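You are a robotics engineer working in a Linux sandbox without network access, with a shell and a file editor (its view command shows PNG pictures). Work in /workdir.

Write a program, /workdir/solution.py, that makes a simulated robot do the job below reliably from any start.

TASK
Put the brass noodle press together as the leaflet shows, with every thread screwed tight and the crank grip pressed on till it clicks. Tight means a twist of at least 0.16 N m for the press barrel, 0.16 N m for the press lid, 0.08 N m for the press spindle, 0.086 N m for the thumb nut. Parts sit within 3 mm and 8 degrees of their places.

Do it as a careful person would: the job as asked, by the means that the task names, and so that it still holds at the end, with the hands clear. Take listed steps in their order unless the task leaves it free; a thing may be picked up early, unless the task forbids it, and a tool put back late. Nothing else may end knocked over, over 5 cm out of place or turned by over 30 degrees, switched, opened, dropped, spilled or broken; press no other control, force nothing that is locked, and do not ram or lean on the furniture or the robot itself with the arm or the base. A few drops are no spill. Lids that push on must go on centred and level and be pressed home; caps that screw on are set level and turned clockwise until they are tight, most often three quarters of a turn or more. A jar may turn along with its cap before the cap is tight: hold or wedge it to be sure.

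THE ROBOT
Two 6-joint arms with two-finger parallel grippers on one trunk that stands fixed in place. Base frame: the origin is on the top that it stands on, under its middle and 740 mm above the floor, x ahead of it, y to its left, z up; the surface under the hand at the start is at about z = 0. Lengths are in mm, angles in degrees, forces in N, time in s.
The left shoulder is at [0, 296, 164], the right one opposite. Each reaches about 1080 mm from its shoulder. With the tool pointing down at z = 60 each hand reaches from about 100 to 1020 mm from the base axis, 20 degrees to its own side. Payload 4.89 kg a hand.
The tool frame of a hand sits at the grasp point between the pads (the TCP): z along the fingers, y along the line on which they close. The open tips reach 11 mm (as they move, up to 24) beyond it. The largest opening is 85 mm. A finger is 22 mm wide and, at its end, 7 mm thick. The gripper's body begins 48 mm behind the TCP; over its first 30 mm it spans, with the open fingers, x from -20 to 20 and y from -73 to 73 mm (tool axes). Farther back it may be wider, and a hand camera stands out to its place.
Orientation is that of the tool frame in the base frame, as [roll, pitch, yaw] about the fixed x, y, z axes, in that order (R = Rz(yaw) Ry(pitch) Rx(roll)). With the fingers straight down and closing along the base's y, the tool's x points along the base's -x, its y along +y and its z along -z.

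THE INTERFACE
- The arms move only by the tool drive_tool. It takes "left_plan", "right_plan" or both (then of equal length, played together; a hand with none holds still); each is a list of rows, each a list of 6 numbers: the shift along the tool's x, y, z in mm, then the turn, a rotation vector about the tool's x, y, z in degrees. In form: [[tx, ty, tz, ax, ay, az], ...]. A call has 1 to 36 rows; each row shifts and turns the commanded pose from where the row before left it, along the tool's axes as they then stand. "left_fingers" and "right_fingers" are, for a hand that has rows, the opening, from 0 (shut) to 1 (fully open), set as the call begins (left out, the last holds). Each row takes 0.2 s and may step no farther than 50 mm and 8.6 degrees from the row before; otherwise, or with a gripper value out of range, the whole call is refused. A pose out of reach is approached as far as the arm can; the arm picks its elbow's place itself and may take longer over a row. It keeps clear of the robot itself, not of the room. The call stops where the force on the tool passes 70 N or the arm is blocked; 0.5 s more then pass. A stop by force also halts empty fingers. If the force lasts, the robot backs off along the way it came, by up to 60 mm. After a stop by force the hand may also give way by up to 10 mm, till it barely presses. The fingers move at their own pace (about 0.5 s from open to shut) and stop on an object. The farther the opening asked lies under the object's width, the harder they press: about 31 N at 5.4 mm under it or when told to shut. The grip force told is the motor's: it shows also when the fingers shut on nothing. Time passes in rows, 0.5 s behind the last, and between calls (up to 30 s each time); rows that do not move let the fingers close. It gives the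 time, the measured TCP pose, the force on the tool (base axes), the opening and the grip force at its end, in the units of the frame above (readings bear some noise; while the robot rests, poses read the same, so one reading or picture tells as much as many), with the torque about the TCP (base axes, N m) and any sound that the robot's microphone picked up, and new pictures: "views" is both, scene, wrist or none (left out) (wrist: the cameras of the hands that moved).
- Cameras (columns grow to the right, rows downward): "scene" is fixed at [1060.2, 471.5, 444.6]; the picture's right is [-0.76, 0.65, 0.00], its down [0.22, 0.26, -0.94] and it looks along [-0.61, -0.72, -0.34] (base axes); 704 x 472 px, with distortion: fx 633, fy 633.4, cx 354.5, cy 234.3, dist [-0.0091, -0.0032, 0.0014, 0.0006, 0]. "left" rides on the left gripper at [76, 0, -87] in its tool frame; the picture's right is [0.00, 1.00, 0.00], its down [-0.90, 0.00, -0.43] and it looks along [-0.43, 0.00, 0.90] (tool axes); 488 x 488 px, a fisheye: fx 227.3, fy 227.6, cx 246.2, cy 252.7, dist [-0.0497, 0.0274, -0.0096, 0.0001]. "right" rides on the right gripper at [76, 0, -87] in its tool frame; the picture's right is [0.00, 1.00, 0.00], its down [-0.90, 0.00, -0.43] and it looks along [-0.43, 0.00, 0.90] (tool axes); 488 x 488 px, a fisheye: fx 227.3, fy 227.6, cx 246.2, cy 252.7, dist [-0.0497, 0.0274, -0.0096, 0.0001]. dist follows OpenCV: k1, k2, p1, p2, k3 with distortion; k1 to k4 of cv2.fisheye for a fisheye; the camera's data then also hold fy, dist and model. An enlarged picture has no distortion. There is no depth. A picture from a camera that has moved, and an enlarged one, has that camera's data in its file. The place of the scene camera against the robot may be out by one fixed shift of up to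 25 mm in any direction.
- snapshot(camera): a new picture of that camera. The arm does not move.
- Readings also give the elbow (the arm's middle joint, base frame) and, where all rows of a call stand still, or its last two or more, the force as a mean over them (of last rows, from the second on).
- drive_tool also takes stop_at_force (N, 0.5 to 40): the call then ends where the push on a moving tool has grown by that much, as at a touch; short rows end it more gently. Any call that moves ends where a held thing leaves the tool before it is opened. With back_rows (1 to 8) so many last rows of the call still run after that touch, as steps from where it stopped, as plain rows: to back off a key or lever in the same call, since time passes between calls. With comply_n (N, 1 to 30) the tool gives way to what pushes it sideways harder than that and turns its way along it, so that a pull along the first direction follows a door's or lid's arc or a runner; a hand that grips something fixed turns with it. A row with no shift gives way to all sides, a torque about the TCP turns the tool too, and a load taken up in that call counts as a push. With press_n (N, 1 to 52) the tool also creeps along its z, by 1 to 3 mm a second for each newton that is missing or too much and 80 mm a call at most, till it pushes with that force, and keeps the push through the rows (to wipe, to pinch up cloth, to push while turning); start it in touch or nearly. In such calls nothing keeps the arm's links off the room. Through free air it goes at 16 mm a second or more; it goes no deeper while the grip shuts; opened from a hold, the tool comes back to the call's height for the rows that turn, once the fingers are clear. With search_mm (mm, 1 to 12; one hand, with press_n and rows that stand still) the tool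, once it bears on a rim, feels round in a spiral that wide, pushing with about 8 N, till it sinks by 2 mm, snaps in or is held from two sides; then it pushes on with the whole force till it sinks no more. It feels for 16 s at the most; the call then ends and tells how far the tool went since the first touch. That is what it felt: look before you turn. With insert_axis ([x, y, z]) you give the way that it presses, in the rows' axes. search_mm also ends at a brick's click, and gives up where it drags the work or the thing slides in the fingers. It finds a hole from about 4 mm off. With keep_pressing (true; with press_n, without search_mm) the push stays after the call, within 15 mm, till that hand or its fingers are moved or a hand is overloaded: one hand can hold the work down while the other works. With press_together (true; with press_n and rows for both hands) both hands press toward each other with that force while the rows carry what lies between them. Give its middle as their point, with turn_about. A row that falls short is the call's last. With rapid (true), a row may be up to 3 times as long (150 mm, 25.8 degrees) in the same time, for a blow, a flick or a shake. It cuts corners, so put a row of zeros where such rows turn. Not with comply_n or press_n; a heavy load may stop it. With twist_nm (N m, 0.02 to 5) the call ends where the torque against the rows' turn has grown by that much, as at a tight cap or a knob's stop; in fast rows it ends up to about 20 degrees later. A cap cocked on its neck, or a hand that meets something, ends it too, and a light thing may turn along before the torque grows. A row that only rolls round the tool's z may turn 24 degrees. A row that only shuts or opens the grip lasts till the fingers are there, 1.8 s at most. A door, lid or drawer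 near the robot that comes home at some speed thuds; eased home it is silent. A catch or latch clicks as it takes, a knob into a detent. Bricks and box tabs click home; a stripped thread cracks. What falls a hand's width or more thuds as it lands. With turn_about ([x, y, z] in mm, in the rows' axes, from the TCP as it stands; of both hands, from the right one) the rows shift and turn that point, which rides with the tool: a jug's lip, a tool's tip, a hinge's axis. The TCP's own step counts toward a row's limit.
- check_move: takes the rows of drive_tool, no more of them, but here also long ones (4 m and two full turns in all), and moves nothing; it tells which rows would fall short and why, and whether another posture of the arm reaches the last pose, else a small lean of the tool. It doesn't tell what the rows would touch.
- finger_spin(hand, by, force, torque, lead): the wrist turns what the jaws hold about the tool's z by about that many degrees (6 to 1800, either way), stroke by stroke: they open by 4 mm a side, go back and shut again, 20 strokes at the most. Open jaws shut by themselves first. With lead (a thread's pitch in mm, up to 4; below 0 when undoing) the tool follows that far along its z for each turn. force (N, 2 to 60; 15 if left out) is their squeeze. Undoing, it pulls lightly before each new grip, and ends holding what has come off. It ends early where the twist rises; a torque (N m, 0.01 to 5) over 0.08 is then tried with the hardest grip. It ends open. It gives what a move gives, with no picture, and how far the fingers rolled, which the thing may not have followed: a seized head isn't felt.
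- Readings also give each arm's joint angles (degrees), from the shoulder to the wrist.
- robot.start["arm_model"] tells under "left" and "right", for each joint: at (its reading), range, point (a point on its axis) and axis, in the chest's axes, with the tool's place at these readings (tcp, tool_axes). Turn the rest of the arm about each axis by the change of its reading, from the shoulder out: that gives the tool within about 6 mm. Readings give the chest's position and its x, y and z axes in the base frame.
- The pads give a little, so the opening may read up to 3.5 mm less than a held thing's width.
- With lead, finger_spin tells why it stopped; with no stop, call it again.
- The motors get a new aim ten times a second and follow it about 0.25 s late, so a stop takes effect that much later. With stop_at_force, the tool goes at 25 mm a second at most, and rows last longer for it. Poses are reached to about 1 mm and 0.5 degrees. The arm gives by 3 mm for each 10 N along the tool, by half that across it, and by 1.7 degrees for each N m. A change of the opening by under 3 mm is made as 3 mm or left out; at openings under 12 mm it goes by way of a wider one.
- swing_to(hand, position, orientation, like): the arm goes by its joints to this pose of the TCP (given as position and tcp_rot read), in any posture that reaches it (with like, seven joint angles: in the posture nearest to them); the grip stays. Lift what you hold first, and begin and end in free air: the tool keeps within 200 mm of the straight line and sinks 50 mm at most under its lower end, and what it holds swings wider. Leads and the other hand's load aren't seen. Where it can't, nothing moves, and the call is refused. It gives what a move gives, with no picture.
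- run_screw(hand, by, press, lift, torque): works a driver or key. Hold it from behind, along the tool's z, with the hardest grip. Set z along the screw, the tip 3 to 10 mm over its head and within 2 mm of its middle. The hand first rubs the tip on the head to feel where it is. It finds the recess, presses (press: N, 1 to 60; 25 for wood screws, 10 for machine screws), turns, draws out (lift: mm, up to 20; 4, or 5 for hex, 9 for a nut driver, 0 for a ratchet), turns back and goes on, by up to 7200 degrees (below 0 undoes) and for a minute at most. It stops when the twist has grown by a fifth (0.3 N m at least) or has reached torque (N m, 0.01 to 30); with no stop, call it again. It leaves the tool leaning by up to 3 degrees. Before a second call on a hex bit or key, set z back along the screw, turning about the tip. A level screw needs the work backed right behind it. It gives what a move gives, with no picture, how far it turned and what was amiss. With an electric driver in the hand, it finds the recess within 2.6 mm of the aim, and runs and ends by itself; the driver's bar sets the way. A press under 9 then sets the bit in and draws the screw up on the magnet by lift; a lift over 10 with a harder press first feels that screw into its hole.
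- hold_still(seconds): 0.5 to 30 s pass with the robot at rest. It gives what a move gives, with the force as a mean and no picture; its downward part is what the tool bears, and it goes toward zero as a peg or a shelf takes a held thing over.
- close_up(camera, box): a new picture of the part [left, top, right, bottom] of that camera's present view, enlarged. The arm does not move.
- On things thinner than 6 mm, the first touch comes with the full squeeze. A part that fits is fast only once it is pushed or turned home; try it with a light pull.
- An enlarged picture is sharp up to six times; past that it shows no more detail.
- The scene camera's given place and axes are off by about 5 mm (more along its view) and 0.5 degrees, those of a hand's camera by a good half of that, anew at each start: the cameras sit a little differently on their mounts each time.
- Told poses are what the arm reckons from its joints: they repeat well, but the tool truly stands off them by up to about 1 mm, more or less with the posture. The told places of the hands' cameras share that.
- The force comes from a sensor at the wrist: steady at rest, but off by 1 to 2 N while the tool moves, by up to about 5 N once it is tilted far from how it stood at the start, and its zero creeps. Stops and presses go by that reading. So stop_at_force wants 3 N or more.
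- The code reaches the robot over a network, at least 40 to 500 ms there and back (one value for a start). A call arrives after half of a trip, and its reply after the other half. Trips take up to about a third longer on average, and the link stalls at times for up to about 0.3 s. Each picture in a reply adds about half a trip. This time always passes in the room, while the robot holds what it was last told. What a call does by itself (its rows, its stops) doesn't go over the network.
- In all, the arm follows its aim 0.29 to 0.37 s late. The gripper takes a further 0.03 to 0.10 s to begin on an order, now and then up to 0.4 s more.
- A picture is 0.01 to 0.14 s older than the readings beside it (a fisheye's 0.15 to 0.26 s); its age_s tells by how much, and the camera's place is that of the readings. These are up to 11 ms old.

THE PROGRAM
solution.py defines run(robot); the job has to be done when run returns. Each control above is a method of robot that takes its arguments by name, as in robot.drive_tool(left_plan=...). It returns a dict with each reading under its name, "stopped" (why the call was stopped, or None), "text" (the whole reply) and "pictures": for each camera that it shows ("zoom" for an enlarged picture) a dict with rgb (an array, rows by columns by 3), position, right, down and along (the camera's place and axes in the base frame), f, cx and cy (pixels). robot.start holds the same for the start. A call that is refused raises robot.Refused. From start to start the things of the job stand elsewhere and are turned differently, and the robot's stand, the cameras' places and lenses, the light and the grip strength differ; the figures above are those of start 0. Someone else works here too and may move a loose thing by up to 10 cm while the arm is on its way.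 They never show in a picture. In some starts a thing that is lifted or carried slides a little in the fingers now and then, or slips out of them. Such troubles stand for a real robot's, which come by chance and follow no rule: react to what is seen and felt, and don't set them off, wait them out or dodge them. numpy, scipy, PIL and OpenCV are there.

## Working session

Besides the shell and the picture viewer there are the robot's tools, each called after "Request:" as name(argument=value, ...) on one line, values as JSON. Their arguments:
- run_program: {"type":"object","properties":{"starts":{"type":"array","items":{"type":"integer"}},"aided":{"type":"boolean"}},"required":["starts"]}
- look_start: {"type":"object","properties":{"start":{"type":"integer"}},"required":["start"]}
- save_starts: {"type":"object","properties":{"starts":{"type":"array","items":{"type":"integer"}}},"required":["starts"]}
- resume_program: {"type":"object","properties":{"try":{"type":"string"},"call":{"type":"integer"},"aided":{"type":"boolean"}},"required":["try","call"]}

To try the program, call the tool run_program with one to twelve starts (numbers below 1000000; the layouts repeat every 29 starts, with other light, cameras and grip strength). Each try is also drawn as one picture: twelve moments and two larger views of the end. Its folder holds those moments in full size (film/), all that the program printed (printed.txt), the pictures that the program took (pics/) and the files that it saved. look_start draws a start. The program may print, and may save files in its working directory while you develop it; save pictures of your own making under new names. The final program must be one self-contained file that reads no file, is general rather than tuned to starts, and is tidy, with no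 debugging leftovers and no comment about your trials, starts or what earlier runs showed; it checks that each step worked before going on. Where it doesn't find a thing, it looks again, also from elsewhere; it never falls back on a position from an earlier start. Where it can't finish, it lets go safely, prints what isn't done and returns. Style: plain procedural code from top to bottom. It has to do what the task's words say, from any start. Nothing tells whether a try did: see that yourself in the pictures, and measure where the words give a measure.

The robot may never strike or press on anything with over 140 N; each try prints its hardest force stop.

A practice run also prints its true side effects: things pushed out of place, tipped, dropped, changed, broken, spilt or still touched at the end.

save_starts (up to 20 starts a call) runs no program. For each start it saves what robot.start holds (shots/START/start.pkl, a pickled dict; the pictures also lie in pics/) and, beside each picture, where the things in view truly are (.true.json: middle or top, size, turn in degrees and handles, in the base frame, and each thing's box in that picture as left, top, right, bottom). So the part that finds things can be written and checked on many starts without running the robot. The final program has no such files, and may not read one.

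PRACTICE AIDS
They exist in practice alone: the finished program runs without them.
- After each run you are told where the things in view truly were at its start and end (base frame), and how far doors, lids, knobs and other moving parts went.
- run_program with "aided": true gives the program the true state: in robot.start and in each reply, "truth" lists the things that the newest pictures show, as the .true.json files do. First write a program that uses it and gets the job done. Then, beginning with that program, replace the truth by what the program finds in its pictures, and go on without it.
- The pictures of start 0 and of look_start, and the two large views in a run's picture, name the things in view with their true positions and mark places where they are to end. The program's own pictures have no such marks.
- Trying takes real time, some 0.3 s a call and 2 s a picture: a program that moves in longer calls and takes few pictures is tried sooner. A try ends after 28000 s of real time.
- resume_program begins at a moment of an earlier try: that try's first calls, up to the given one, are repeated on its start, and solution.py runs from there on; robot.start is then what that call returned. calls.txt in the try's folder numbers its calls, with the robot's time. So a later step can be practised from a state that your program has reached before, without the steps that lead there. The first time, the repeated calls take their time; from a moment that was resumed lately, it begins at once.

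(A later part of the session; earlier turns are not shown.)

```bash
cd /workdir && cat src/b_motion.py src/c3_see.py
```

```text
# ---------------------------------------------------------------- moving

def read(reply):
    state.update(reply)
    world['clicked'] = world.get('clicked') or 'snap' in reply['text'] or 'click' in reply['text']
    return reply


def reading(name):
    return state[world['hand'] + '_' + name]


def measured(hand=None):
    hand = hand or world['hand']
    turn = Rotation.from_euler('xyz', state[hand + '_tcp_rot'], degrees=True)
    return np.array(state[hand + '_position'], float), turn.as_matrix()


def level(yaw):
    return np.array([np.cos(np.radians(yaw)), np.sin(np.radians(yaw)), 0.0])


def spun(yaw):
    return np.column_stack([level(yaw), level(yaw + 90), UP])


def yaw_of(axes):
    return np.degrees(np.arctan2(axes[1, 0], axes[0, 0]))


def lean_of(axes):
    return np.degrees(np.arccos(np.clip(axes[2, 2], -1, 1)))


def lean_toward(axes, yaw):
    return np.degrees(np.arctan2(axes[:, 2] @ level(yaw), axes[2, 2]))


def wrap(angle, period=360.0):
    return (angle + period / 2) % period - period / 2


def facing(yaw, tilt=0.0):
    """Tool axes with the fingers down and closing level; a tilt leans the wrist toward the yaw."""
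    c, s = np.cos(np.radians(tilt)), np.sin(np.radians(tilt))
    return spun(yaw) @ np.array([[-c, 0, -s], [0, 1, 0], [s, 0, -c]])


def side_of(hand):
    return 1 if hand == 'right' else -1


def angles_of(hand=None):
    """Yaw and tilt of the commanded pose, the yaw counted as the wrist is wound."""
    hand = hand or world['hand']
    axes, joints = aim[hand][1], state[hand + '_joint angles']
    wound = side_of(hand) * (joints[0] - joints[6])
    yaw = np.degrees(np.arctan2(-axes[0, 1], axes[1, 1]))
    return wound + wrap(yaw - wound), np.degrees(np.arcsin(axes[2, 0]))


def tip_reach(opening):
    """How far the finger tips stand out beyond the TCP."""
    return float(np.interp(opening, [0, 10, 25, 40, 55, 70, 85], [24, 24.2, 23.8, 22.4, 19.8, 16.2, 10.9]))


def follow(robot, poses, opening=None, hand=None, **options):
    """Drive through these poses, as a rule one row each. Gives False if a call was stopped."""
    hand = hand or world['hand']
    rows, (place, axes) = [], aim[hand]
    for next_place, next_axes in poses:
        turn = Rotation.from_matrix(axes.T @ next_axes).as_rotvec(degrees=True)
        shift = axes.T @ (next_place - place)
        only_rolls = np.abs(turn[:2]).max() < 4e-4 and np.linalg.norm(shift) < 0.95
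        count = int(np.linalg.norm(turn) / (24.0 if only_rolls else 8.5)) + 1
        for _ in range(count):
            row = np.r_[axes.T @ (next_place - place), turn] / count
            rows.append([round(float(v), 3) + 0.0 for v in row])
            axes = axes @ Rotation.from_rotvec(turn / count, degrees=True).as_matrix()
        place, axes = next_place, next_axes
    if opening is not None:
        options[hand + '_fingers'] = float(np.clip(opening / 85, 0, 1))
    for first in range(0, len(rows), 36):
        reply = read(robot.drive_tool(**{hand + '_plan': rows[first:first + 36]}, **options))
        if reply['stopped']:
            break
    now = measured(hand)
    if reply['stopped'] or 'press_n' in options or np.linalg.norm(now[0] - place) > 4.0:
        aim[hand] = now
    else:
        aim[hand] = (now[0] if len(rows) > 1 and not any(rows[-1]) else place, axes)
    return not reply['stopped']


def line(start, end, step):
    """Poses on the straight way between two (place, yaw, tilt). An upright hand does the rest of a long roll last."""
    start, end = np.r_[start[0], start[1:]], np.r_[end[0], end[1:]]
    length, roll = np.linalg.norm((end - start)[:3]), end[3] - start[3]
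    if start[4] == end[4] == 0:
        count = int(np.ceil(length / step))
        corner = np.r_[end[:3], start[3] + np.clip(roll, -8.4 * count, 8.4 * count), 0.0]
        legs = [(start, corner, count), (corner, end, int(np.ceil(abs(end[3] - corner[3]) / 23.9 - 1e-6)))]
    else:
        legs = [(start, end, int(np.ceil(max(length / step, np.hypot(roll, end[4] - start[4]) / 8.4))))]
    way = [a + (b - a) * (i + 1) / count for a, b, count in legs for i in range(count)]
    return [(w[:3], facing(w[3], w[4])) for w in way]


def stance(hand=None):
    """The commanded pose as (place, yaw, tilt)."""
    yaw, tilt = angles_of(hand)
    return aim[hand or world['hand']][0], yaw, tilt if abs(tilt) > 1 else 0.0


def move(robot, place, yaw, tilt=0.0, step=40.0, rest=0, hand=None, **options):
    """Go straight to a pose and stand still there for some rows."""
    end = (np.array(place, float), yaw, tilt)
    poses = line(stance(hand), end, step)[:-1] + [(end[0], facing(yaw, tilt))] * (1 + rest)
    return follow(robot, poses, hand=hand, **options)


def straight(start, end, step):
    count = max(1, int(np.ceil(np.linalg.norm(end - start) / step)))
    return [start + (end - start) * (i + 1) / count for i in range(count)]


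def shift(robot, place, step=40.0, rest=0, **options):
    """Go straight to a place without turning."""
    start, axes = aim[world['hand']]
    return follow(robot, [(p, axes) for p in straight(start, place, step) + [place] * rest], **options)


def rise(robot, height, **options):
    return shift(robot, aim[world['hand']][0] + height * UP, **options)


def rise_to(robot, height, **options):
    if aim[world['hand']][0][2] < height - 1:
        rise(robot, height - aim[world['hand']][0][2], **options)


def set_fingers(robot, opening):
    follow(robot, [aim[world['hand']]], opening)
    return reading('width')


# ---------------------------------------------------------------- keeping clear

def heading_of(wrist, hand=None):
    """Direction of the arm's plane with the middle of the wrist there."""
    hand = hand or world['hand']
    d = wrist - world['base'][hand]
    offset = np.arcsin(min(1.0, 134 / np.hypot(d[0], d[1])))
    return np.degrees(np.arctan2(d[1], d[0]) - side_of(hand) * offset)


def hand_balls(opening):
    """Balls (x, y, z, radius) in the tool frame that cover the fingers, the gripper and its camera."""
    half, tip = opening / 2, tip_reach(opening)
    balls = [(0, 0, -75, 32), (76, 0, -92, 28), (45, 0, -112, 22), (-45, 0, -100, 30)]
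    balls += [(0, 0, z, 45) for z in (-115, -160, -205)]
    for s in (-1, 1):
        balls += [(x, s * (half + 3.5), tip - 3.5, 3.5) for x in (-7.5, 0, 7.5)]
        balls += [(x, s * (half + 7), tip - z, 7) for x in (-4.5, 4.5) for z in (13, 24, 35)]
        balls += [(x, s * (half + 10), tip - 52, 12) for x in (-9, 9)]
        balls += [(0, s * min(half + 18, 52), tip - 70, 21)]
    return np.array(balls, float)


def arm_balls(place, axes):
    """Balls that cover the arm from the shoulder to the wrist, its heading, and the reach it has to spare."""
    hand = world['hand']
    base, wrist = world['base'][hand], place - 242 * axes[:, 2]
    heading = heading_of(wrist)
    ahead, left = level(heading), level(heading + 90)
    inward = side_of(hand) * left
    link = np.cross(axes[:, 2], left)
    knee = wrist - 100 * link / np.linalg.norm(link)
    out, up = (knee - base) @ ahead, (knee - base)[2]
    span = np.hypot(out, up)
    lift = np.arctan2(up, out) + np.arccos(np.clip((425 ** 2 + span ** 2 - 392 ** 2) / (850 * span), -1, 1))
    upper = np.cos(lift) * ahead + np.sin(lift) * UP
    elbow, end = base + 425 * upper + 7 * inward, knee - 127 * inward
    balls = [(*(base + 138 * inward + s * upper), 54 if s < 100 else 45) for s in range(0, 425, 15)]
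    for a, b, count in ((elbow, end, 10), (end, knee, 4), (knee, wrist, 3)):
        balls += [(*(a + s * (b - a)), 52) for s in np.linspace(0, 1, count)]
    return np.array(balls), heading, min(817 - span, span - 200)


def leaflet_points(middle, yaw):
    """Points on the leaflet's leaning face and on the strut behind it."""
    face = [(x, -94 + 148 * t, 5 + 258 * t) for x in np.linspace(-210, 210, 29) for t in np.linspace(0, 1, 16)]
    strut = [(x, 92 - 72 * t, 200 * t) for x in np.linspace(-120, 120, 9) for t in np.linspace(0.4, 1, 9)]
    return middle + np.array(face + strut) @ spun(yaw).T


def leaflet_gap(place, axes, hand_shape):
    """Room left between the leaflet and the arm, its shoulder drum and the hand."""
    if 'leaflet' not in world:
        return 100.0
    points, hand = world['leaflet'], world['hand']
    balls, heading, _ = arm_balls(place, axes)
    big = hand_shape[hand_shape[:, 3] > 15]
    balls = np.vstack([balls, np.c_[place + big[:, :3] @ axes.T, big[:, 3]]])
    gap = (np.linalg.norm(points[:, None] - balls[:, :3], axis=2) - balls[:, 3]).min()
    d = (points - world['base'][hand]) @ spun(heading)
    radial, axial = np.hypot(d[:, 0], d[:, 2]) - 62, side_of(hand) * d[:, 1] - 208
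    drum = np.where((radial > 0) & (axial > 0), np.hypot(radial, axial), np.maximum(radial, axial))
    return min(gap, drum.min())


def fixtures():
    """Posts (x, y, radius, top) that cover the stand and the wooden holders of the board."""
    middle, yaw = world['board']
    posts = [(x, y - 10, 24, 28) for x in (-53, 0, 53) for y in (-53, 0, 53)]
    posts += [(130, 70, 22, 40), (280, 10, 4, 34), (220, 20, 4, 30)]
    posts += [(x, y, 6, 20) for x in (173, 223) for y in (-92, -80, -68)]
    posts = np.array(posts, float)
    posts[:, :2] = middle[:2] + posts[:, :2] @ spun(yaw)[:2, :2].T
    return np.vstack([posts, [*places['stand'][0][:2], 43, 68]])


def balls_of(name, pose):
    """Balls (x, y, z, radius) that cover a part."""
    if name == 'crank':
        balls = [(x, y, 4.5, 5.5) for x in np.linspace(-7, 69, 9) for y in (-4.5, 4.5)] + [(CRANK_ARM, 0, 27, 4)]
    else:
        balls, bottom = [], 0.0
        for radius, top in PARTS[name]['bulk']:
            size = min(radius, 6.0)
            heights = np.linspace(bottom + size, max(top - size, bottom + size), 1 + int((top - bottom) / 10))
            balls += [(*((radius - size) * level(a))[:2], z, size) for z in heights for a in range(0, 360, 45)]
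            bottom = top
    balls = np.array(balls)
    return np.c_[pose[0] + balls[:, :3] @ pose[1].T, balls[:, 3]]


def base_of(name, pose):
    """The point under the middle of a part, as high as its lowest point."""
    balls = balls_of(name, pose)
    return np.r_[(balls[:, :2].min(axis=0) + balls[:, :2].max(axis=0)) / 2, (balls[:, 2] - balls[:, 3]).min()]


def posts_of(name):
    foot, axes = places[name]
    if name == 'crank' or lean_of(axes) > 5:
        return [(x, y, radius, z + radius) for x, y, z, radius in balls_of(name, places[name])]
    return [(foot[0], foot[1], radius, foot[2] + top) for radius, top in PARTS[name]['bulk']]


def part_posts(skip=None):
    return np.reshape([post for name in ORDER if name in places and name != skip for post in posts_of(name)], (-1, 4))


def obstacles(skip=None):
    return np.vstack([fixtures(), part_posts(skip)])


def post_gaps(balls, posts):
    """Room between each ball and each post."""
    beside = np.linalg.norm(balls[:, None, :2] - posts[:, :2], axis=2) - posts[:, 2]
    above = balls[:, 2:3] - posts[:, 3]
    return np.where((beside > 0) & (above > 0), np.hypot(beside, above), np.maximum(beside, above)) - balls[:, 3:]


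def sight_gaps(points, eye, posts):
    """How far the line from each of these points to the camera stays from all posts."""
    ways = points + np.linspace(0, 0.7, 40)[:, None, None] * (eye - points)
    return np.min([post_gaps(np.c_[way, np.zeros(len(way))], posts).min(axis=1) for way in ways], axis=0)


def arm_strain(place, yaw, tilt, posts):
    """What the arm lacks at this pose in reach, in turn of the wrist and in room, as a cost."""
    axes = facing(yaw, tilt)
    arm, heading, spare = arm_balls(place, axes)
    room = min(post_gaps(arm, posts).min(), (arm[:, 2] - arm[:, 3]).min() - BOARD_TOP)
    return (2 * max(0, 10 - leaflet_gap(place, axes, hand_balls(85))) + 10 * max(0, 15 - min(spare, room))
            + 0.01 * abs(yaw - heading) + 10 * max(0, abs(yaw - heading) - 171 + 0.2 * abs(tilt)))


def hand_strain(place, yaw, tilt, opening, posts):
    """What the hand lacks in room at this pose, as a cost."""
    shape = hand_balls(opening)
    gap = post_gaps(np.c_[place + shape[:, :3] @ facing(yaw, tilt).T, shape[:, 3]], posts).min()
    return 0.3 * max(0, 15 - gap) + 8 * max(0, 4 - gap)


def travel(robot, place, yaw, tilt=0.0, held=None, rest=0, **options):
    """Go up, over and down to a pose, no higher than it takes to pass over everything."""
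    start, end = stance(), (np.array(place, float), yaw, tilt)
    posts = obstacles(held and held['name'])
    shape = hand_balls(max(reading('width'), options.get('opening') or 0))
    if held:
        shape = np.vstack([shape, balls_of(held['name'], held['pose'])])
    floor, step = 0.0, 30.0 if held else 40.0
    way = [(start[0], facing(*start[1:]))] + line(start, end, step)
    for point, axes in way + [((a[0] + b[0]) / 2, a[1]) for a, b in zip(way, way[1:])]:
        balls = np.c_[point + shape[:, :3] @ axes.T, shape[:, 3]]
        near = np.linalg.norm(balls[:, None, :2] - posts[:, :2], axis=2) < posts[:, 2] + balls[:, 3:] + 10
        tops = np.where(near, posts[:, 3], BOARD_TOP).max(axis=1)
        floor = max(floor, point[2] + (tops + 8 - balls[:, 2] + balls[:, 3]).max())
    above = [(np.r_[p[:2], max(p[2], floor)], *angles) for p, *angles in (start, end)]
    poses = line(start, above[0], step) + line(above[0], above[1], step) + line(above[1], end, step)
    return follow(robot, poses[:-1] + [(end[0], facing(yaw, tilt))] * (1 + rest), **options)


# ---------------------------------------------------------------- looking

def part_zoom(robot, name, pose, margin):
    balls = balls_of(name, pose)
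    view = view_from(*measured())
    middle = (balls[:, :3].min(axis=0) + balls[:, :3].max(axis=0)) / 2
    across = np.linalg.norm(pixels(view, balls[:, :3]) - pixels(view, middle), axis=1).max() / scale_of(view, middle)
    return zoom(robot, middle, across + 6 + margin)


def clear_enough(name, share):
    return share > SHAPES[name].get('sure', 0.5)


def see_loose(robot, name, pose, reach, any_level=False):
    """Look closely for a part within this reach of a pose, at its height or on any level that it may stand on.
    Gives its pose and the share of its outline that shows."""
    (foot, axes), (middle, yaw) = pose, world['board']
    over = (abs((foot - middle) @ spun(yaw))[:2] - BOARD_HALF).max()
    levels = [BOARD_TOP] * int(over < 15) + [0.0] * int(over > -15) + [CRANK_REST] * int(name == 'crank')
    levels = [z for z in levels if any_level or abs(z - foot[2]) < 2.5] or [foot[2]]
    view, lean = part_zoom(robot, name, pose, reach), 1.0 if lean_of(axes) > 2 else 0.0
    ray = foot + axes @ SHAPES[name]['pivot'] - view['position']
    span = [reach, reach, 0.5, lean, lean, min(reach, 6) * (name == 'crank')]
    fits = [locate(name, (foot + ray * (z - foot[2]) / ray[2], axes), [view], span) for z in levels]
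    pose, share = max(fits, key=lambda fit: fit[1])
    log('loose', name, pose[0].round(1), round(share, 2), miss(name, pose))
    return pose, share


def in_hand(name, pose, share):
    """How a part at this pose lies in the hand: its pose in the tool frame and the hand's tilt that sets it upright."""
    place, tool = measured()
    axes = tool.T @ pose[1]
    tilt = np.degrees(np.arctan2(axes[0, 2], -axes[2, 2]))
    return dict(name=name, pose=(tool.T @ (pose[0] - place), axes), share=share, tilt=tilt if abs(tilt) > 2.5 else 0.0)


def pose_of(held):
    place, tool = measured()
    return place + tool @ held['pose'][0], tool @ held['pose'][1]


def see_taken(robot, name):
    """How the part lies in the fingers that have just shut on it."""
    foot, axes = places[name]
    if name != 'crank':
        closing = measured()[1][:, 1]
        ahead = np.cross(closing, axes[:, 2]) / np.linalg.norm(np.cross(closing, axes[:, 2]))
        axes = np.column_stack([ahead, np.cross(axes[:, 2], ahead), axes[:, 2]])
    view = part_zoom(robot, name, (foot, axes), 4)
    loose, sunk = (6.0, 1.0) if lean_of(axes) > 2 else (SHAPES[name].get('wobble', 0.4), 0.3)
    pose, share = locate(name, (foot, axes), [view], [1.5, 1.5, sunk, loose, loose, 2.0 * (name == 'crank')])
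    log('taken', name, round(share, 2), 'lean', round(lean_of(pose[1]), 1), 'in tool', in_hand(name, pose, 0)['pose'][0].round(2))
    if share < 0.4:
        pose = (foot, axes)
    held = in_hand(name, pose, share)
    if name == 'spindle':
        held['square'] = yaw_of(locate('square', pose, [view], [0.3, 0.3, 0.3, 0, 0, 45])[0][1]) - angles_of()[0]
    return held


def see_held(robot, held):
    """Measure the carried part again, as it may have slid."""
    name, pose = held['name'], pose_of(held)
    view, loose = part_zoom(robot, name, pose, 6), SHAPES[name].get('wobble', 0.4)
    fits = [settle(name, pose, [view], [0.7, 0.3, 1, loose / 3, 1.5, 0.5 * (name == 'crank')])]
    for span in ([1, 0.5, 6, loose, 9, 0.5], [5, 1, 12, loose, 18, 0.5]):
        if max(share for _, share in fits) < (0.85 if len(fits) == 1 else 0.7) * held['share']:
            fits.append(locate(name, pose, [view], span))
    found, share = max(fits, key=lambda fit: fit[1])
    d = (found[0] - pose[0]) @ pose[1]
    log('SLID' if np.linalg.norm(d) > 1.5 or share < 0.5 else 'held', name, d.round(1), 'lean', round(lean_of(found[1]), 1), round(share, 2), len(fits))
    if share > 0.4:
        held.update(in_hand(name, found, held['share']))


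def see_on_press(robot, name):
    """Look at the part's seat from two sides. Notes where the part stands there, and gives whether it does."""
    part, target = PARTS[name], world['target']
    top = max([post[3] for other in fitted for post in posts_of(other)] + [part['stop'] + part['bulk'][-1][1]])
    pose = (np.r_[target[:2], part['home']], spun(world['crank yaw'] if name == 'crank' else 0))
    heading, views = heading_of(target), []
    for side in (-90, 90) if angles_of()[0] < heading else (90, -90):
        travel(robot, np.r_[target[:2], top + 45], heading + side, opening=85, rest=1)
        views.append(part_zoom(robot, name, pose, 8))
    shape, droop = 'stem' if name == 'piston' else name, 9 if name == 'crank' else 1
    found, share = locate(shape, pose, views, [3, 3, 3, 1, droop, 5 * (name == 'crank')])
    if share < 0.48:
        half = (part['rim'] - part['home']) / 2
        found, share = locate(name, (pose[0] + half * UP, pose[1]), views, [6, 6, half + 4, 9, 9, 0])
    log('on press', name, (found[0] - pose[0]).round(2), 'lean', round(lean_of(found[1]), 1), round(share, 2))
    places.pop(name, None)
    if share < 0.48:
        return False
    places[name] = found
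    if name == 'spindle':
        world['square'] = yaw_of(locate('square', found, views, [0.3, 0.3, 0.3, 0, 0, 45])[0][1])
    return True


def see_pin(robot):
    """Measure the crank's pin from two sides and make it the target."""
    pose = (np.r_[places['nut'][0][:2], PARTS['crank']['home']], spun(yaw_of(places['crank'][1])))
    pin = np.array([CRANK_ARM, 0, 31])
    world['target'] = pose[0] + pose[1] @ pin
    heading, views = heading_of(world['target']), []
    for side in (-90, 90) if angles_of()[0] < heading else (90, -90):
        travel(robot, world['target'] + 45 * UP, heading + side, opening=85, rest=1)
        views.append(zoom(robot, world['target'] - 12 * UP, 32))
    for turn in (6, 45):
        found, share = locate('pin', pose, views, [1, 1, 1, 1, 1, turn])
        log('pin', (found[0] + found[1] @ pin).round(1), round(share, 2), round(yaw_of(found[1]), 1))
        if share > 0.5:
            places['crank'], world['target'] = found, found[0] + found[1] @ pin
            break


def viewpoints():
    """Poses (place, yaw, tilt) high over the board that the arm can take up with room to spare."""
    (middle, board_yaw), posts, shape, poses = world['board'], obstacles(), hand_balls(85), []
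    for along in (-260, -130, 0, 130, 260):
        eye = middle + along * level(board_yaw) + 357 * UP
        for turn, tilt in [(turn, tilt) for turn in (0, 90, 180, 270) for tilt in (0, 25)]:
            yaw = heading_of(eye) + wrap(board_yaw + turn - heading_of(eye))
            axes = facing(yaw, tilt)
            place = eye - axes @ world['mount'][0]
            _, heading, spare = arm_balls(place, axes)
            clear = post_gaps(np.c_[place + shape[:, :3] @ axes.T, shape[:, 3]], posts).min()
            if min(spare, clear, leaflet_gap(place, axes, shape)) > 12 and abs(yaw - heading) < 150:
                poses.append((place, yaw, tilt))
    return poses


def claimed(name, pose, view):
    """Whether another thing stands at this pose or between it and the camera."""
    top, posts = pose[0] + pose[1] @ SHAPES[name]['pivot'], obstacles(name)
    return sight_gaps(top[None], view['position'], posts[posts[:, 2] > 6])[0] < -2


def survey(robot):
    """Look over the board from one viewpoint after another till all loose parts are found standing on it.
    The first views are kept, to tell later what has changed."""
    middle, yaw = world['board']
    cells = np.vstack([flat_grid(np.linspace(-390, 390, 27), np.linspace(-195, 195, 14), z).reshape(-1, 3)
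                       for z in (BOARD_TOP, 90)]) @ spun(yaw).T + middle
    rise_to(robot, 265)
    poses, need, kept = viewpoints(), np.ones(len(cells)), world.setdefault('overviews', [])
    press = np.array([[*places['stand'][0][:2], 40, 200]])
    seen = [in_sight(view, cells) * (300 / np.linalg.norm(cells - view['position'], axis=1)).clip(0, 1) ** 2
            * (sight_gaps(cells, view['position'], press) > 0)
            for view in [view_from(place, facing(*angles)) for place, *angles in poses]]
    for _ in range(min(7, len(poses))):
        if all(name in places for name in ORDER) and len(kept) >= 4:
            break
        best = int(np.argmax([need @ cover for cover in seen]))
        need *= 1 - 0.9 * seen.pop(best)
        viewpoint = poses.pop(best)
        travel(robot, *viewpoint, opening=85, rest=1)
        view = snap(robot)
        if len(kept) < 4:
            kept.append((viewpoint, view))
        for name in [name for name in ORDER if name not in places]:
            guesses = [pose[:2] for pose in likely_poses(name, view) if not claimed(name, pose, view)][:3]
            rest = middle + spun(yaw) @ [160, -80, CRANK_REST]
            if name == 'crank' and in_sight(view, rest + np.outer([-10, 75], level(yaw))).all():
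                guesses.insert(0, (rest, spun(yaw)))
            for guess in guesses:
                pose, share = see_loose(robot, name, guess, 9, any_level=True)
                if clear_enough(name, share):
                    places[name] = pose
                    break
    log('SURVEY' if any(n not in places for n in ORDER) else 'survey', 'missing', [n for n in ORDER if n not in places])


def calibrate(sightings):
    """Put the camera's mount right so that all sightings of the stand's plate, as (view, middle), agree."""
    def misses(guess):
        turn, rows = Rotation.from_rotvec(guess[3:6], degrees=True).as_matrix(), [guess[:3] / 3, guess[3:6] / 0.3]
        for view, plate in sightings:
            tool, ray = view['fingers'][1], plate - view['position']
            off = view['position'] + tool @ (guess[:3] + turn @ tool.T @ ray) - np.r_[guess[6:], STAND_PLATE]
            rows.append((off - 0.7 * ray * (off @ ray) / (ray @ ray)) / 0.15)
        return np.concatenate(rows)

    result = optimize.least_squares(misses, np.r_[np.zeros(6), sightings[-1][1][:2]], loss='soft_l1', f_scale=3)
    log('calibrate', result.x.round(2), (0.15 * abs(result.fun[6:]).max()).round(2), len(sightings))
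    world['mount'] = (world['mount'][0] + result.x[:3], Rotation.from_rotvec(result.x[3:6], degrees=True).as_matrix())
    world['target'] = np.r_[result.x[6:], 0]
    places['stand'] = (world['target'], np.eye(3))


def look_around(robot):
    """Find the board, the stand, the leaflet and the parts, and measure the hand camera on the way."""
    pictures = robot.start['pictures']
    views = [dict(picture, axes=camera_axes(picture)) for picture in pictures.values()]
    board = find_board(views)
    hand, other = ('left', 'right') if board and board[0][1] > 0 else ('right', 'left')
    (place, tool), camera = measured(hand), pictures[hand]
    world.update(hand=hand, mount=(tool.T @ (camera['position'] - place), np.eye(3)),
                 lens=dict(camera, axes=tool.T @ camera_axes(camera), size=len(camera['rgb'])))
    move(robot, np.r_[aim[other][0][:2], max(360, aim[other][0][2])], 0, hand=other)
    move(robot, world['base'][other] * [1, 1, 0] + [390, 0, 360], 0, hand=other)
    rise_to(robot, 330)
    for y in (-300, -50, 200):
        if board is None:
            move(robot, [500, y, 400], 0, rest=1)
            views.append(snap(robot))
            board = find_board(views)
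    if board is None:
        return False
    world['board'], stand, reach = board, board[0], [40, 40, 12]
    heading, sightings, views = heading_of(stand), [], []
    for height, turn in ((300, 0), (200, 120), (120, 120), (120, 0), (120, -120), (200, -120)):
        if height < 200 and not sightings:
            return False
        move(robot, np.r_[(stand - 70 * (height > 250) * level(heading))[:2], height], heading + turn, rest=1)
        view = zoom(robot, stand + STAND_PLATE * UP, 42 + reach[0])
        pose, share = locate('stand', (stand, np.eye(3)), [view], [*reach, 0, 0, 0])
        log('stand', pose[0].round(1), round(share, 2))
        if share > 0.6:
            sightings.append((view, pose[0] + STAND_PLATE * UP))
            stand, reach = pose[0], [16, 16, 4]
        if height >= 200:
            views.append(snap(robot))
    if len(sightings) < 4:
        return False
    calibrate(sightings)
    views = [view_of(view) for view in views]
    true_up_board(views)
    log('board', world['board'])
    if not find_leaflet(views):
        move(robot, np.r_[world['board'][0][:2], 330], heading + wrap(world['board'][1] - 90 - heading), rest=1)
        find_leaflet(views + [snap(robot)])
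    survey(robot)
    world['first posts'] = part_posts()
    return True
```

```bash
cd /workdir && cat src/d_job.py
```

```text
# ---------------------------------------------------------------- taking a part

def grasp_point(name, tilt):
    """Where the part's foot is to lie in the tool frame, with the hand so tilted against the part."""
    part = PARTS[name]
    pinch = np.array([-np.clip(0.3 * tilt, -8, 8), 0, tip_reach(part['width'])])
    on_part = [10.0 * (name == 'crank'), 0, part['tips'] if abs(tilt) < 10 else part['low']]
    return pinch - on_part @ facing(0, tilt)


def grasp_place(name, pose, yaw, tilt):
    """Where the TCP is to stand to take a part at this pose."""
    return pose[0] - facing(yaw, tilt) @ grasp_point(name, tilt - lean_toward(pose[1], yaw))


def grasp_choices(name, tilts, tried):
    """Ways to take the part, as (cost, yaw, tilt, opening). Yaws that have been tried in vain cost more."""
    part, foot, posts, choices = PARTS[name], places[name][0], obstacles(name), []
    for tilt in tilts:
        around = heading_of(foot + 120 * np.sin(np.radians(tilt)) * level(90 * side_of(world['hand'])))
        yaws = around + np.arange(-150, 151, 15.0)
        if name == 'crank':
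            yaws = [around + np.clip(wrap(yaw_of(places[name][1]) - around), -171, 171)]
        for yaw in yaws:
            place = grasp_place(name, places[name], yaw, tilt)
            eye = place + facing(yaw, tilt) @ world['mount'][0] + 40 * UP
            sight = np.array([(*(eye + s * (foot + 10 * UP - eye)), 6) for s in np.linspace(0.2, 0.85, 8)])
            cost = (arm_strain(place, yaw, tilt, posts) + 0.2 * tilt + 15 * (tilt > 0)
                    + 6 * (post_gaps(sight, posts).min() < 0) + abs(lean_toward(places[name][1], yaw + 90))
                    + 5 * sum(abs(wrap(yaw - other)) < 40 for other in tried))
            for margin in (8.0, 5.0, 3.0):
                opening = part['width'] + 2 * margin
                tight = hand_strain(place, yaw, tilt, opening, posts) + 1.5 * (8 - margin)
                choices.append((cost + tight, yaw, tilt, opening))
    return choices


def best_grasp(name, tried):
    choices = grasp_choices(name, [0], tried)
    if min(choices)[0] > 15 and name != 'crank' and places[name][0][2] < STAND_PLATE - 10:
        choices += grasp_choices(name, [15, 25, 35, 45], tried)
    return min(choices)[1:]


def cramped(name, yaw, tilt, opening):
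    """Whether the hand is likely to touch something else as it takes the part so."""
    return hand_strain(grasp_place(name, places[name], yaw, tilt), yaw, tilt, opening, obstacles(name)) > 25


def gripping():
    return reading('width') > 2.5 and reading('gripper_force') > 5


def holding(name):
    return gripping() and abs(reading('width') - PARTS[name]['width']) < 4


def pick(robot, name, tried):
    """Look at the part from close by and take it. Gives how it lies in the hand, or None."""
    part, expected = PARTS[name], places[name]
    yaw, tilt, opening = best_grasp(name, tried)
    hover = (part['bulk'][-1][1] - part['tips'] + 25) * UP
    care = dict(stop_at_force=12) if cramped(name, yaw, tilt, opening) else {}
    travel(robot, grasp_place(name, expected, yaw, tilt) + hover, yaw, tilt, opening=opening, rest=1, **care)
    tried.append(yaw)
    pose, share = see_loose(robot, name, places.pop(name), 12)
    if not clear_enough(name, share):
        return None
    places[name] = pose
    if np.linalg.norm(pose[0] - expected[0]) > 4:
        log('MOVED', name, (pose[0] - expected[0]).round(1))
        tried.pop()
        return None
    if name == 'crank':
        yaw += np.clip(wrap(yaw_of(pose[1]) - yaw), -3, 3)
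    target = grasp_place(name, pose, yaw, tilt)
    if move(robot, target + hover - 15 * UP, yaw, tilt, **care) and shift(robot, target, 5, rest=1, stop_at_force=5):
        pose, share = see_loose(robot, name, pose, 4)
        if clear_enough(name, share):
            places[name] = pose
            off = (grasp_place(name, pose, yaw, tilt) - measured()[0]) * [1, 1, 0]
            log('centre', name, 'yaw', round(yaw), 'tilt', tilt, 'opening', opening, off.round(2))
                shift(robot, aim[world['hand']][0] + off)
            set_fingers(robot, 0)
            if holding(name):
                tried.pop()
                return see_taken(robot, name)
            set_fingers(robot, opening)
    log('NO GRIP', name, bool(state['stopped']), reading('width'))
    rise(robot, hover[2], step=15)
    return None


def odd_holds(name, pose):
    """Holds for a part that lies awkwardly, as (yaw, width, point): across its belt (the crank's is its pin), by its
    ends, or across the crank's arm. The first is the one for standing it up."""
    (foot, axes), (width, height), length = pose, PARTS[name]['belt'], PARTS[name]['bulk'][-1][1]
    belt, holds = foot + axes @ [CRANK_ARM * (name == 'crank'), 0, height], []
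    for yaw in np.degrees(np.arctan2(axes[1, 2], axes[0, 2])) + np.arange(0, 360, 30):
        skew = abs(axes[:, 2] @ level(yaw + 90))
        if skew < 0.2 and (name != 'crank' or lean_of(axes) < 120):
            holds.append((yaw, width, belt))
        elif skew > 0.9 and name not in ('barrel', 'crank'):
            holds.append((yaw, length, foot + length / 2 * axes[:, 2]))
    if name == 'crank':
        width = PARTS[name]['width'] if abs(axes[2, 1]) < 0.7 else length
        holds += [(yaw_of(axes) + turn, width, foot + axes @ [x, 0, 4.5]) for turn in (0, 180) for x in (30, 10, 50)]
    return holds


def odd_grasp(name, pose, hold, tilt):
    """Place and yaw of the hand for such a hold, its finger tips clear of the ground."""
    yaw, width, point = hold
    tool = facing(yaw, tilt)
    tip = point + (3 + 0.05 * width) * tool[:, 2]
    tip[2] = max(tip[2], base_of(name, pose)[2] + 2 + 11 * abs(tool[2, 0]))
    place = tip - tip_reach(width) * tool[:, 2]
    heading = heading_of(place - 242 * tool[:, 2])
    return place, heading + wrap(yaw - heading)


def strain_to_retake(name, pose, posts):
    """How hard it would be to take a part from this pose: from above, or so that it can be stood up."""
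    if lean_of(pose[1]) > 20:
        tilt, width = TILTS[1], PARTS[name]['belt'][0]
        place, yaw = odd_grasp(name, pose, odd_holds(name, pose)[0], tilt)
    else:
        heading, tilt, width = heading_of(pose[0]), 0, PARTS[name]['width']
        yaw = heading + (wrap(yaw_of(pose[1]) - heading) if name == 'crank' else 90 * side_of(world['hand']))
        place = grasp_place(name, pose, yaw, 0)
    return arm_strain(place, yaw, tilt, posts) + hand_strain(place, yaw, tilt, width + 16, posts)


def resting_place(held, tilt):
    """TCP place and yaw for setting the held part on a free spot of the board where it is easy to take again."""
    name, (middle, board_yaw), now = held['name'], world['board'], stance()
    posts, radius = obstacles(name), 45 if name == 'crank' else PARTS[name]['bulk'][0][0]
    grid = flat_grid(np.arange(-300, 301, 30), np.arange(-120, 121, 30), BOARD_TOP).reshape(-1, 3)
    spots = middle + grid @ spun(board_yaw).T
    gaps = post_gaps(np.c_[spots, np.full(len(spots), radius)], posts).min(axis=1)
    costs = 0.03 * np.linalg.norm(spots - now[0], axis=1) + np.interp(gaps, [-30, 10, 45], [300, 10, 0])
    best = (np.inf, None, None)
    for cost, spot in zip(np.sort(costs), spots[np.argsort(costs)]):
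        for yaw in [now[1], *(heading_of(spot) + np.arange(-150, 151, 30))]:
            total = cost + 0.03 * abs(yaw - now[1])
            if total < best[0]:
                foot, axes = (facing(yaw, tilt) @ part for part in held['pose'])
                place = spot - base_of(name, (foot, axes))
                total += arm_strain(place, yaw, tilt, posts) + strain_to_retake(name, (place + foot, axes), posts)
                total += hand_strain(place, yaw, tilt, reading('width') + 14, posts)
            if total < best[0]:
                way = line(now, (place, yaw, tilt), 60)
                total += 2 * max([0] + [-leaflet_gap(point + 25 * UP, tool, hand_balls(85)) for point, tool in way])
                best = min(best, (total, place, yaw), key=lambda choice: choice[0])
    log('rest', name, round(best[0], 1), best[1].round(), round(best[2]), round(tilt), 'from', round(now[1]), round(now[2]))
    return best[1:]


def put_down(robot, held, tilt):
    """Set the held part on a free place of the board with the hand so tilted. Notes its place if it then stands."""
    name = held['name']
    target, yaw = resting_place(held, tilt)
    places.pop(name)
    travel(robot, target + 12 * UP, yaw, tilt, held, rest=1)
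    if gripping():
        shift(robot, target - 8 * UP, step=2, stop_at_force=3)
    if not gripping():
        log('LOST', name, 'putting down', measured()[0].round())
        return
    rise(robot, 0.5)
    foot, axes = pose_of(held)
    if lean_of(axes) < 10:
        places[name] = (np.r_[foot[:2], BOARD_TOP], spun(yaw_of(axes)))
    log('put down', name, (measured()[0] - target).round(1), round(lean_of(axes)))
    set_fingers(robot, reading('width') + 14)
    rise(robot, PARTS[name]['bulk'][-1][1] - PARTS[name]['tips'] + 35, step=15)


def righting_choices(name, tried):
    """Ways to take a part that lies awkwardly, as (cost, place, yaw, tilt, opening, last tilt). The last tilt is the
    hand's for setting it down: upright if the hand can turn that far, else on its side."""
    axes, posts, choices = places[name][1], obstacles(name), []
    for hold, tilt in product(odd_holds(name, places[name]), range(TILTS[0], TILTS[1] + 1, 10)):
        (place, yaw), width = odd_grasp(name, places[name], hold, tilt), hold[1]
        lean, by_ends = lean_toward(axes, yaw), abs(axes[:, 2] @ level(yaw + 90)) > 0.7
        last = np.clip(wrap(tilt - lean), *TILTS)
        left = abs(wrap(tilt - lean) - last)
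        if by_ends or (left > 8 and abs(lean) < 120):
            last, left = tilt, lean_of(axes)
        cost = (arm_strain(place, yaw, tilt, posts) + 0.1 * abs(tilt) + 15 * by_ends + 3 * (width < 8)
                + min(left, 8) + left * (0.35 + 0.1 * len(tried)) + 5 * sum(abs(wrap(yaw - t)) < 15 for t in tried))
        for margin in (8.0, 5.0, 3.0):
            tight = hand_strain(place, yaw, tilt, width + 2 * margin, posts) + 1.5 * (8 - margin)
            choices.append((cost + tight, place, yaw, tilt, width + 2 * margin, last))
    return choices


def awkward(name, tried):
    """Whether the part has to be set down anew before it can be taken the usual way."""
    foot, axes = places[name]
    if name == 'crank' and foot[2] < STAND_PLATE:
        return lean_of(axes) > 14 or len(tried) % 3 == 2 or cramped(name, *best_grasp(name, tried))
    return lean_of(axes) > 20


def turn_up(robot, name, tried):
    """Take a part that lies awkwardly and set it down again: on its foot, or else so that this can be done next.
    Gives False if there is no room for the hand."""
    cost, place, yaw, tilt, opening, last = min(righting_choices(name, tried), key=lambda choice: choice[0])
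    log('TURN', name, round(cost), place.round(), round(yaw), tilt, round(last), opening)
    if cost > 100:
        return False
    tried.append(yaw)
    travel(robot, np.r_[place[:2], aim[world['hand']][0][2]], yaw, opening=opening)
    if travel(robot, place + 30 * UP, yaw, tilt, rest=1, stop_at_force=12):
        shift(robot, place, step=5, rest=1, stop_at_force=5)
    if measured()[0][2] < place[2] + 3:
        set_fingers(robot, 0)
    if gripping():
        put_down(robot, in_hand(name, places[name], 0), last)
        if name in places:
            tried.clear()
    else:
        log('NO GRIP', name, (measured()[0] - place).round(1), reading('width'))
        places.pop(name)
        set_fingers(robot, opening)
    return True


# ---------------------------------------------------------------- setting it on the press

def start_yaw(held):
    """The hand's yaw for setting the part on: wound back for a thread, and so that the crank lies along the board."""
    heading, board_yaw = heading_of(world['target']), world['board'][1]
    if held['name'] == 'crank':
        return heading + np.clip(wrap(world['crank yaw'] - heading), -171, 171)
    if held['name'] == 'spindle':
        return heading + 150 - (heading + 150 + held['square'] - board_yaw) % 90
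    return heading + (150 if 'pitch' in PARTS[held['name']] else 0)


def carry(robot, held, yaw):
    """Bring the held part over its seat: low across the board, then up beside the press."""
    name = held['name']
    target = np.r_[world['target'][:2], PARTS[name]['rim'] + 12] - facing(yaw, held['tilt']) @ held['pose'][0]
    start = aim[world['hand']][0]
    away = np.linalg.norm((start - target)[:2])
    if away > 200:
        beside = np.r_[target[:2] + (start - target)[:2] * 160 / away, start[2] + 10]
        posts = obstacles(name)
        near = np.linalg.norm(posts[:, :2] - beside[:2], axis=1) < posts[:, 2] + 70
        beside[2] += max(posts[near, 3], default=BOARD_TOP) - pose_of(held)[0][2]
        if not travel(robot, beside, angles_of()[0], held['tilt'], held):
            return False
    return travel(robot, target, yaw, held['tilt'], held, rest=1)


def insert(robot, held, yaw):
    """Lower the part into its seat, feeling for it where it lands on a rim. Gives whether it went in."""
    name, part, hand = held['name'], PARTS[held['name']], world['hand']
    axes = facing(yaw, held['tilt'])
    above = np.r_[world['target'][:2], part['rim'] + 3.5]
    if not move(robot, above - axes @ held['pose'][0], yaw, held['tilt'], step=3, rest=1, stop_at_force=4):
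        return False
    off = pose_of(held)[0] - above
    way = [aim[hand][0]]
    for height, step in ((part['rim'] - 4, 1.5), (part['stop'] + 5, 4.0), (part['stop'] - 2, 1.2)):
        place = aim[hand][0] - np.r_[0.7 * off[:2], off[2]] + (max(height, part['stop'] - 2) - above[2]) * UP
        if place[2] < way[-1][2]:
            way += straight(way[-1], place, step)
    follow(robot, [(place, axes) for place in way[1:]], stop_at_force=4)
    for options in (dict(press_n=7), dict(press_n=8, search_mm=3)):
        log('down', name, (pose_of(held)[0] - np.r_[above[:2], part['stop']]).round(2), reading('wrist_force'))
        if pose_of(held)[0][2] < part['stop'] + 1.2 or not holding(name):
            break
        follow(robot, [aim[hand]] * 5, insert_axis=[float(v) for v in -axes[2]], **options)
        if part['stop'] + 3 < pose_of(held)[0][2] < part['rim'] - 3:
            rise(robot, part['stop'] - 2 - pose_of(held)[0][2], step=2, stop_at_force=5)
    return holding(name) and pose_of(held)[0][2] < part['stop'] + 2.2


def set_on(robot, held):
    """Carry the part to the press and seat it. Where it won't go in, it is stood on the board again."""
    name, yaw = held['name'], start_yaw(held)
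    for turn in (0, 3, -3):
        if carry(robot, held, yaw + turn) and holding(name):
            see_held(robot, held)
            if insert(robot, held, yaw + turn):
                return True
            log('NOT IN', name, (pose_of(held)[0] - np.r_[world['target'][:2], PARTS[name]['stop']]).round(1))
            if holding(name):
                rise(robot, PARTS[name]['rim'] + 12 - pose_of(held)[0][2], step=5)
        if not holding(name):
            log('LOST', name, pose_of(held)[0].round(), bool(state['stopped']))
            places.pop(name)
            return False
    put_down(robot, held, held['tilt'])
    return False


# ---------------------------------------------------------------- making it fast

def turn_down(robot, held, angle, step, **options):
    """Turn the held part clockwise about its own axis, following its thread.
    Gives the angle turned and whether it ran free."""
    (place, yaw, tilt), local = stance(), held['pose'][0]
    foot = place + facing(yaw, tilt) @ local
    if tilt or abs(local[0]) > 2:
        step = min(step, 8.4)
    count = max(1, int(np.ceil(abs(angle) / step)))
    poses = []
    for turned in np.arange(1, count + 1) * angle / count:
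        axes = facing(yaw - turned, tilt)
        poses.append((foot - axes @ local - PARTS[held['name']]['pitch'] * turned / 360 * UP, axes))
    free = follow(robot, poses, **options)
    return yaw - angles_of()[0], free


def regrip(robot, name, turned):
    """Wind the wrist back with open fingers and take the seated part from straight above."""
    part, yaw = PARTS[name], heading_of(world['target']) + 150
    foot = np.r_[world['target'][:2], max(part['stop'] - part['pitch'] * turned / 360, part['home'])]
    set_fingers(robot, part['width'] + 9)
    move(robot, foot - facing(yaw) @ grasp_point(name, 0), yaw, step=10)
    zero = reading('wrist_torque')[2]
    set_fingers(robot, 0)
    return dict(name=name, tilt=0.0, pose=(grasp_point(name, 0), facing(0).T), zero=zero)


def screw_home(robot, name, held):
    """Screw the part down stroke by stroke, then tighten it in small steps, reading the twist at rest.
    A part that isn't held stands in its seat, and its height tells how far it has been turned at the most."""
    part = PARTS[name]
    total, turned = 360 * part['turns'], 0.0
    if held is None:
        turned = 360 * (part['stop'] + 0.7 - places[name][0][2]) / part['pitch']
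    for _ in range(int(total / 280) + 7):
        held = held or regrip(robot, name, turned)
        if not holding(name):
            return False
        room, free, done = angles_of()[0] - heading_of(world['target']) + 150, True, 0.0
        if turned < total - 100:
            angle = min(room if held['tilt'] == 0 else 90, total - 70 - turned)
            done, free = turn_down(robot, held, angle, 23.9, twist_nm=0.1)
            turned, room = turned + done, room - done
        if free and turned >= total - 100 and room > 20:
            done, free = turn_down(robot, held, room, 5.0, twist_nm=0.08)
            turned, room = turned + done, room - done
        log('stroke', name, round(turned), free, pose_of(held)[0].round(1), reading('wrist_force'), reading('wrist_torque')[2], reading('width'))
        if not free and turned < total - 250:
            log('COCKED', name, round(turned), state['stopped'])
            turned += turn_down(robot, held, -min(done + 15, 60), 8.0)[0]
            room = -90
        while not free and room > -10:
            done, _ = turn_down(robot, held, 2.0, 2.0)
            turned, room = turned + done, room - done
            log('  creep', round(turned), reading('wrist_torque')[2], held.get('zero'))
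            if reading('wrist_torque')[2] - held.get('zero', 0.0) >= part['twist']:
                return True
        held = None
    return False


def let_go(robot, name):
    """Open the fingers and draw them up off the part."""
    part = PARTS[name]
    if reading('width') < part['width'] + 4:
        set_fingers(robot, part['width'] + (4 if name == 'piston' else 10))
    top = max(part['stop'] + part['bulk'][-1][1], part['rim'] + 10 * (name == 'crank'))
    rise_to(robot, top + 50, step=10)


def press_grip(robot):
    """Push the grip home with the shut finger tips, harder if need be, till it clicks."""
    top = PARTS['grip']['stop'] + PARTS['grip']['bulk'][-1][1]
    over = np.r_[world['target'][:2], top + tip_reach(0) + 12]
    for force in (27, 36, 45):
        move(robot, over, angles_of()[0], opening=0, rest=3)
        if rise(robot, -18, step=2, stop_at_force=4):
            break
        follow(robot, [aim[world['hand']]] * 10, press_n=force)
        log('pressed', force, measured()[0].round(1), world['clicked'])
        if world['clicked']:
            break
    rise_to(robot, over[2] + 15, step=15)
    return world['clicked']


# ---------------------------------------------------------------- the job

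def seated(name, height):
    """Whether the part was last seen straight on its seat, no higher than this."""
    if name not in places:
        return False
    foot, axes = places[name]
    return (np.linalg.norm((foot - world['target'])[:2]) < 3 and PARTS[name]['home'] - 3 < foot[2] < height
            and lean_of(axes) < (10 if name == 'crank' else 5))


def fit_part(robot, name):
    """Fetch one part, set it on and make it fast, starting over where a step didn't work."""
    part, tried = PARTS[name], []
    world['clicked'] = False
    for _ in range(12):
        if name not in places and not search(robot, name):
            return False
        held = None
        if awkward(name, tried):
            if not turn_up(robot, name, tried):
                return False
            continue
        if not seated(name, part['stop'] + 2.5):
            held = pick(robot, name, tried)
            if held is not None and abs(held['tilt']) > 10:
                put_down(robot, held, held['tilt'])
                continue
            if held is None or not set_on(robot, held):
                continue
        fast = screw_home(robot, name, held) if 'pitch' in part else True
        let_go(robot, name)
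        if name == 'grip':
            fast = press_grip(robot)
        see_on_press(robot, name)
        if fast and seated(name, part['home'] + 2.5):
            return True
        log('NOT FAST', name, fast, places.get(name, [None])[0])
    return False


def aim_at_next(robot, name):
    """Take the place of the next seat from the part that has just been fitted."""
    foot, axes = places[name]
    if name in ('barrel', 'lid', 'spindle'):
        world['target'] = foot + PARTS[name]['bulk'][-1][1] * axes[:, 2]
    if name == 'spindle':
        world['crank yaw'] = world['board'][1] + wrap(world['square'] - world['board'][1], 90)
    if name == 'nut':
        see_pin(robot)
    log('target', world['target'].round(2), world.get('crank yaw'))


def withdraw(robot):
    """Set down whatever is still held, and lift the open hand clear."""
    aim[world['hand']] = measured()
    if gripping():
        rise(robot, 20 - measured()[0][2], step=5, stop_at_force=4)
        set_fingers(robot, reading('width') + 10)
    rise_to(robot, 340, step=20)


def run(robot):
    read(robot.start)
    world['hand'] = 'right'
    world['base'] = {}
    for hand in ('left', 'right'):
        aim[hand] = measured(hand)
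        world['base'][hand] = np.array(state['chest position']) + state['arm_model'][hand]['point'][0]
    try:
        if look_around(robot):
            for name in ORDER:
                if not fit_part(robot, name):
                    break
                fitted.append(name)
                aim_at_next(robot, name)
    except robot.Refused as refusal:
        print('A move was refused:', refusal)
    withdraw(robot)
    missing = [name for name in ORDER if name not in fitted]
    print('Not fitted: ' + ', '.join(missing) if missing else 'The press is assembled.')
```

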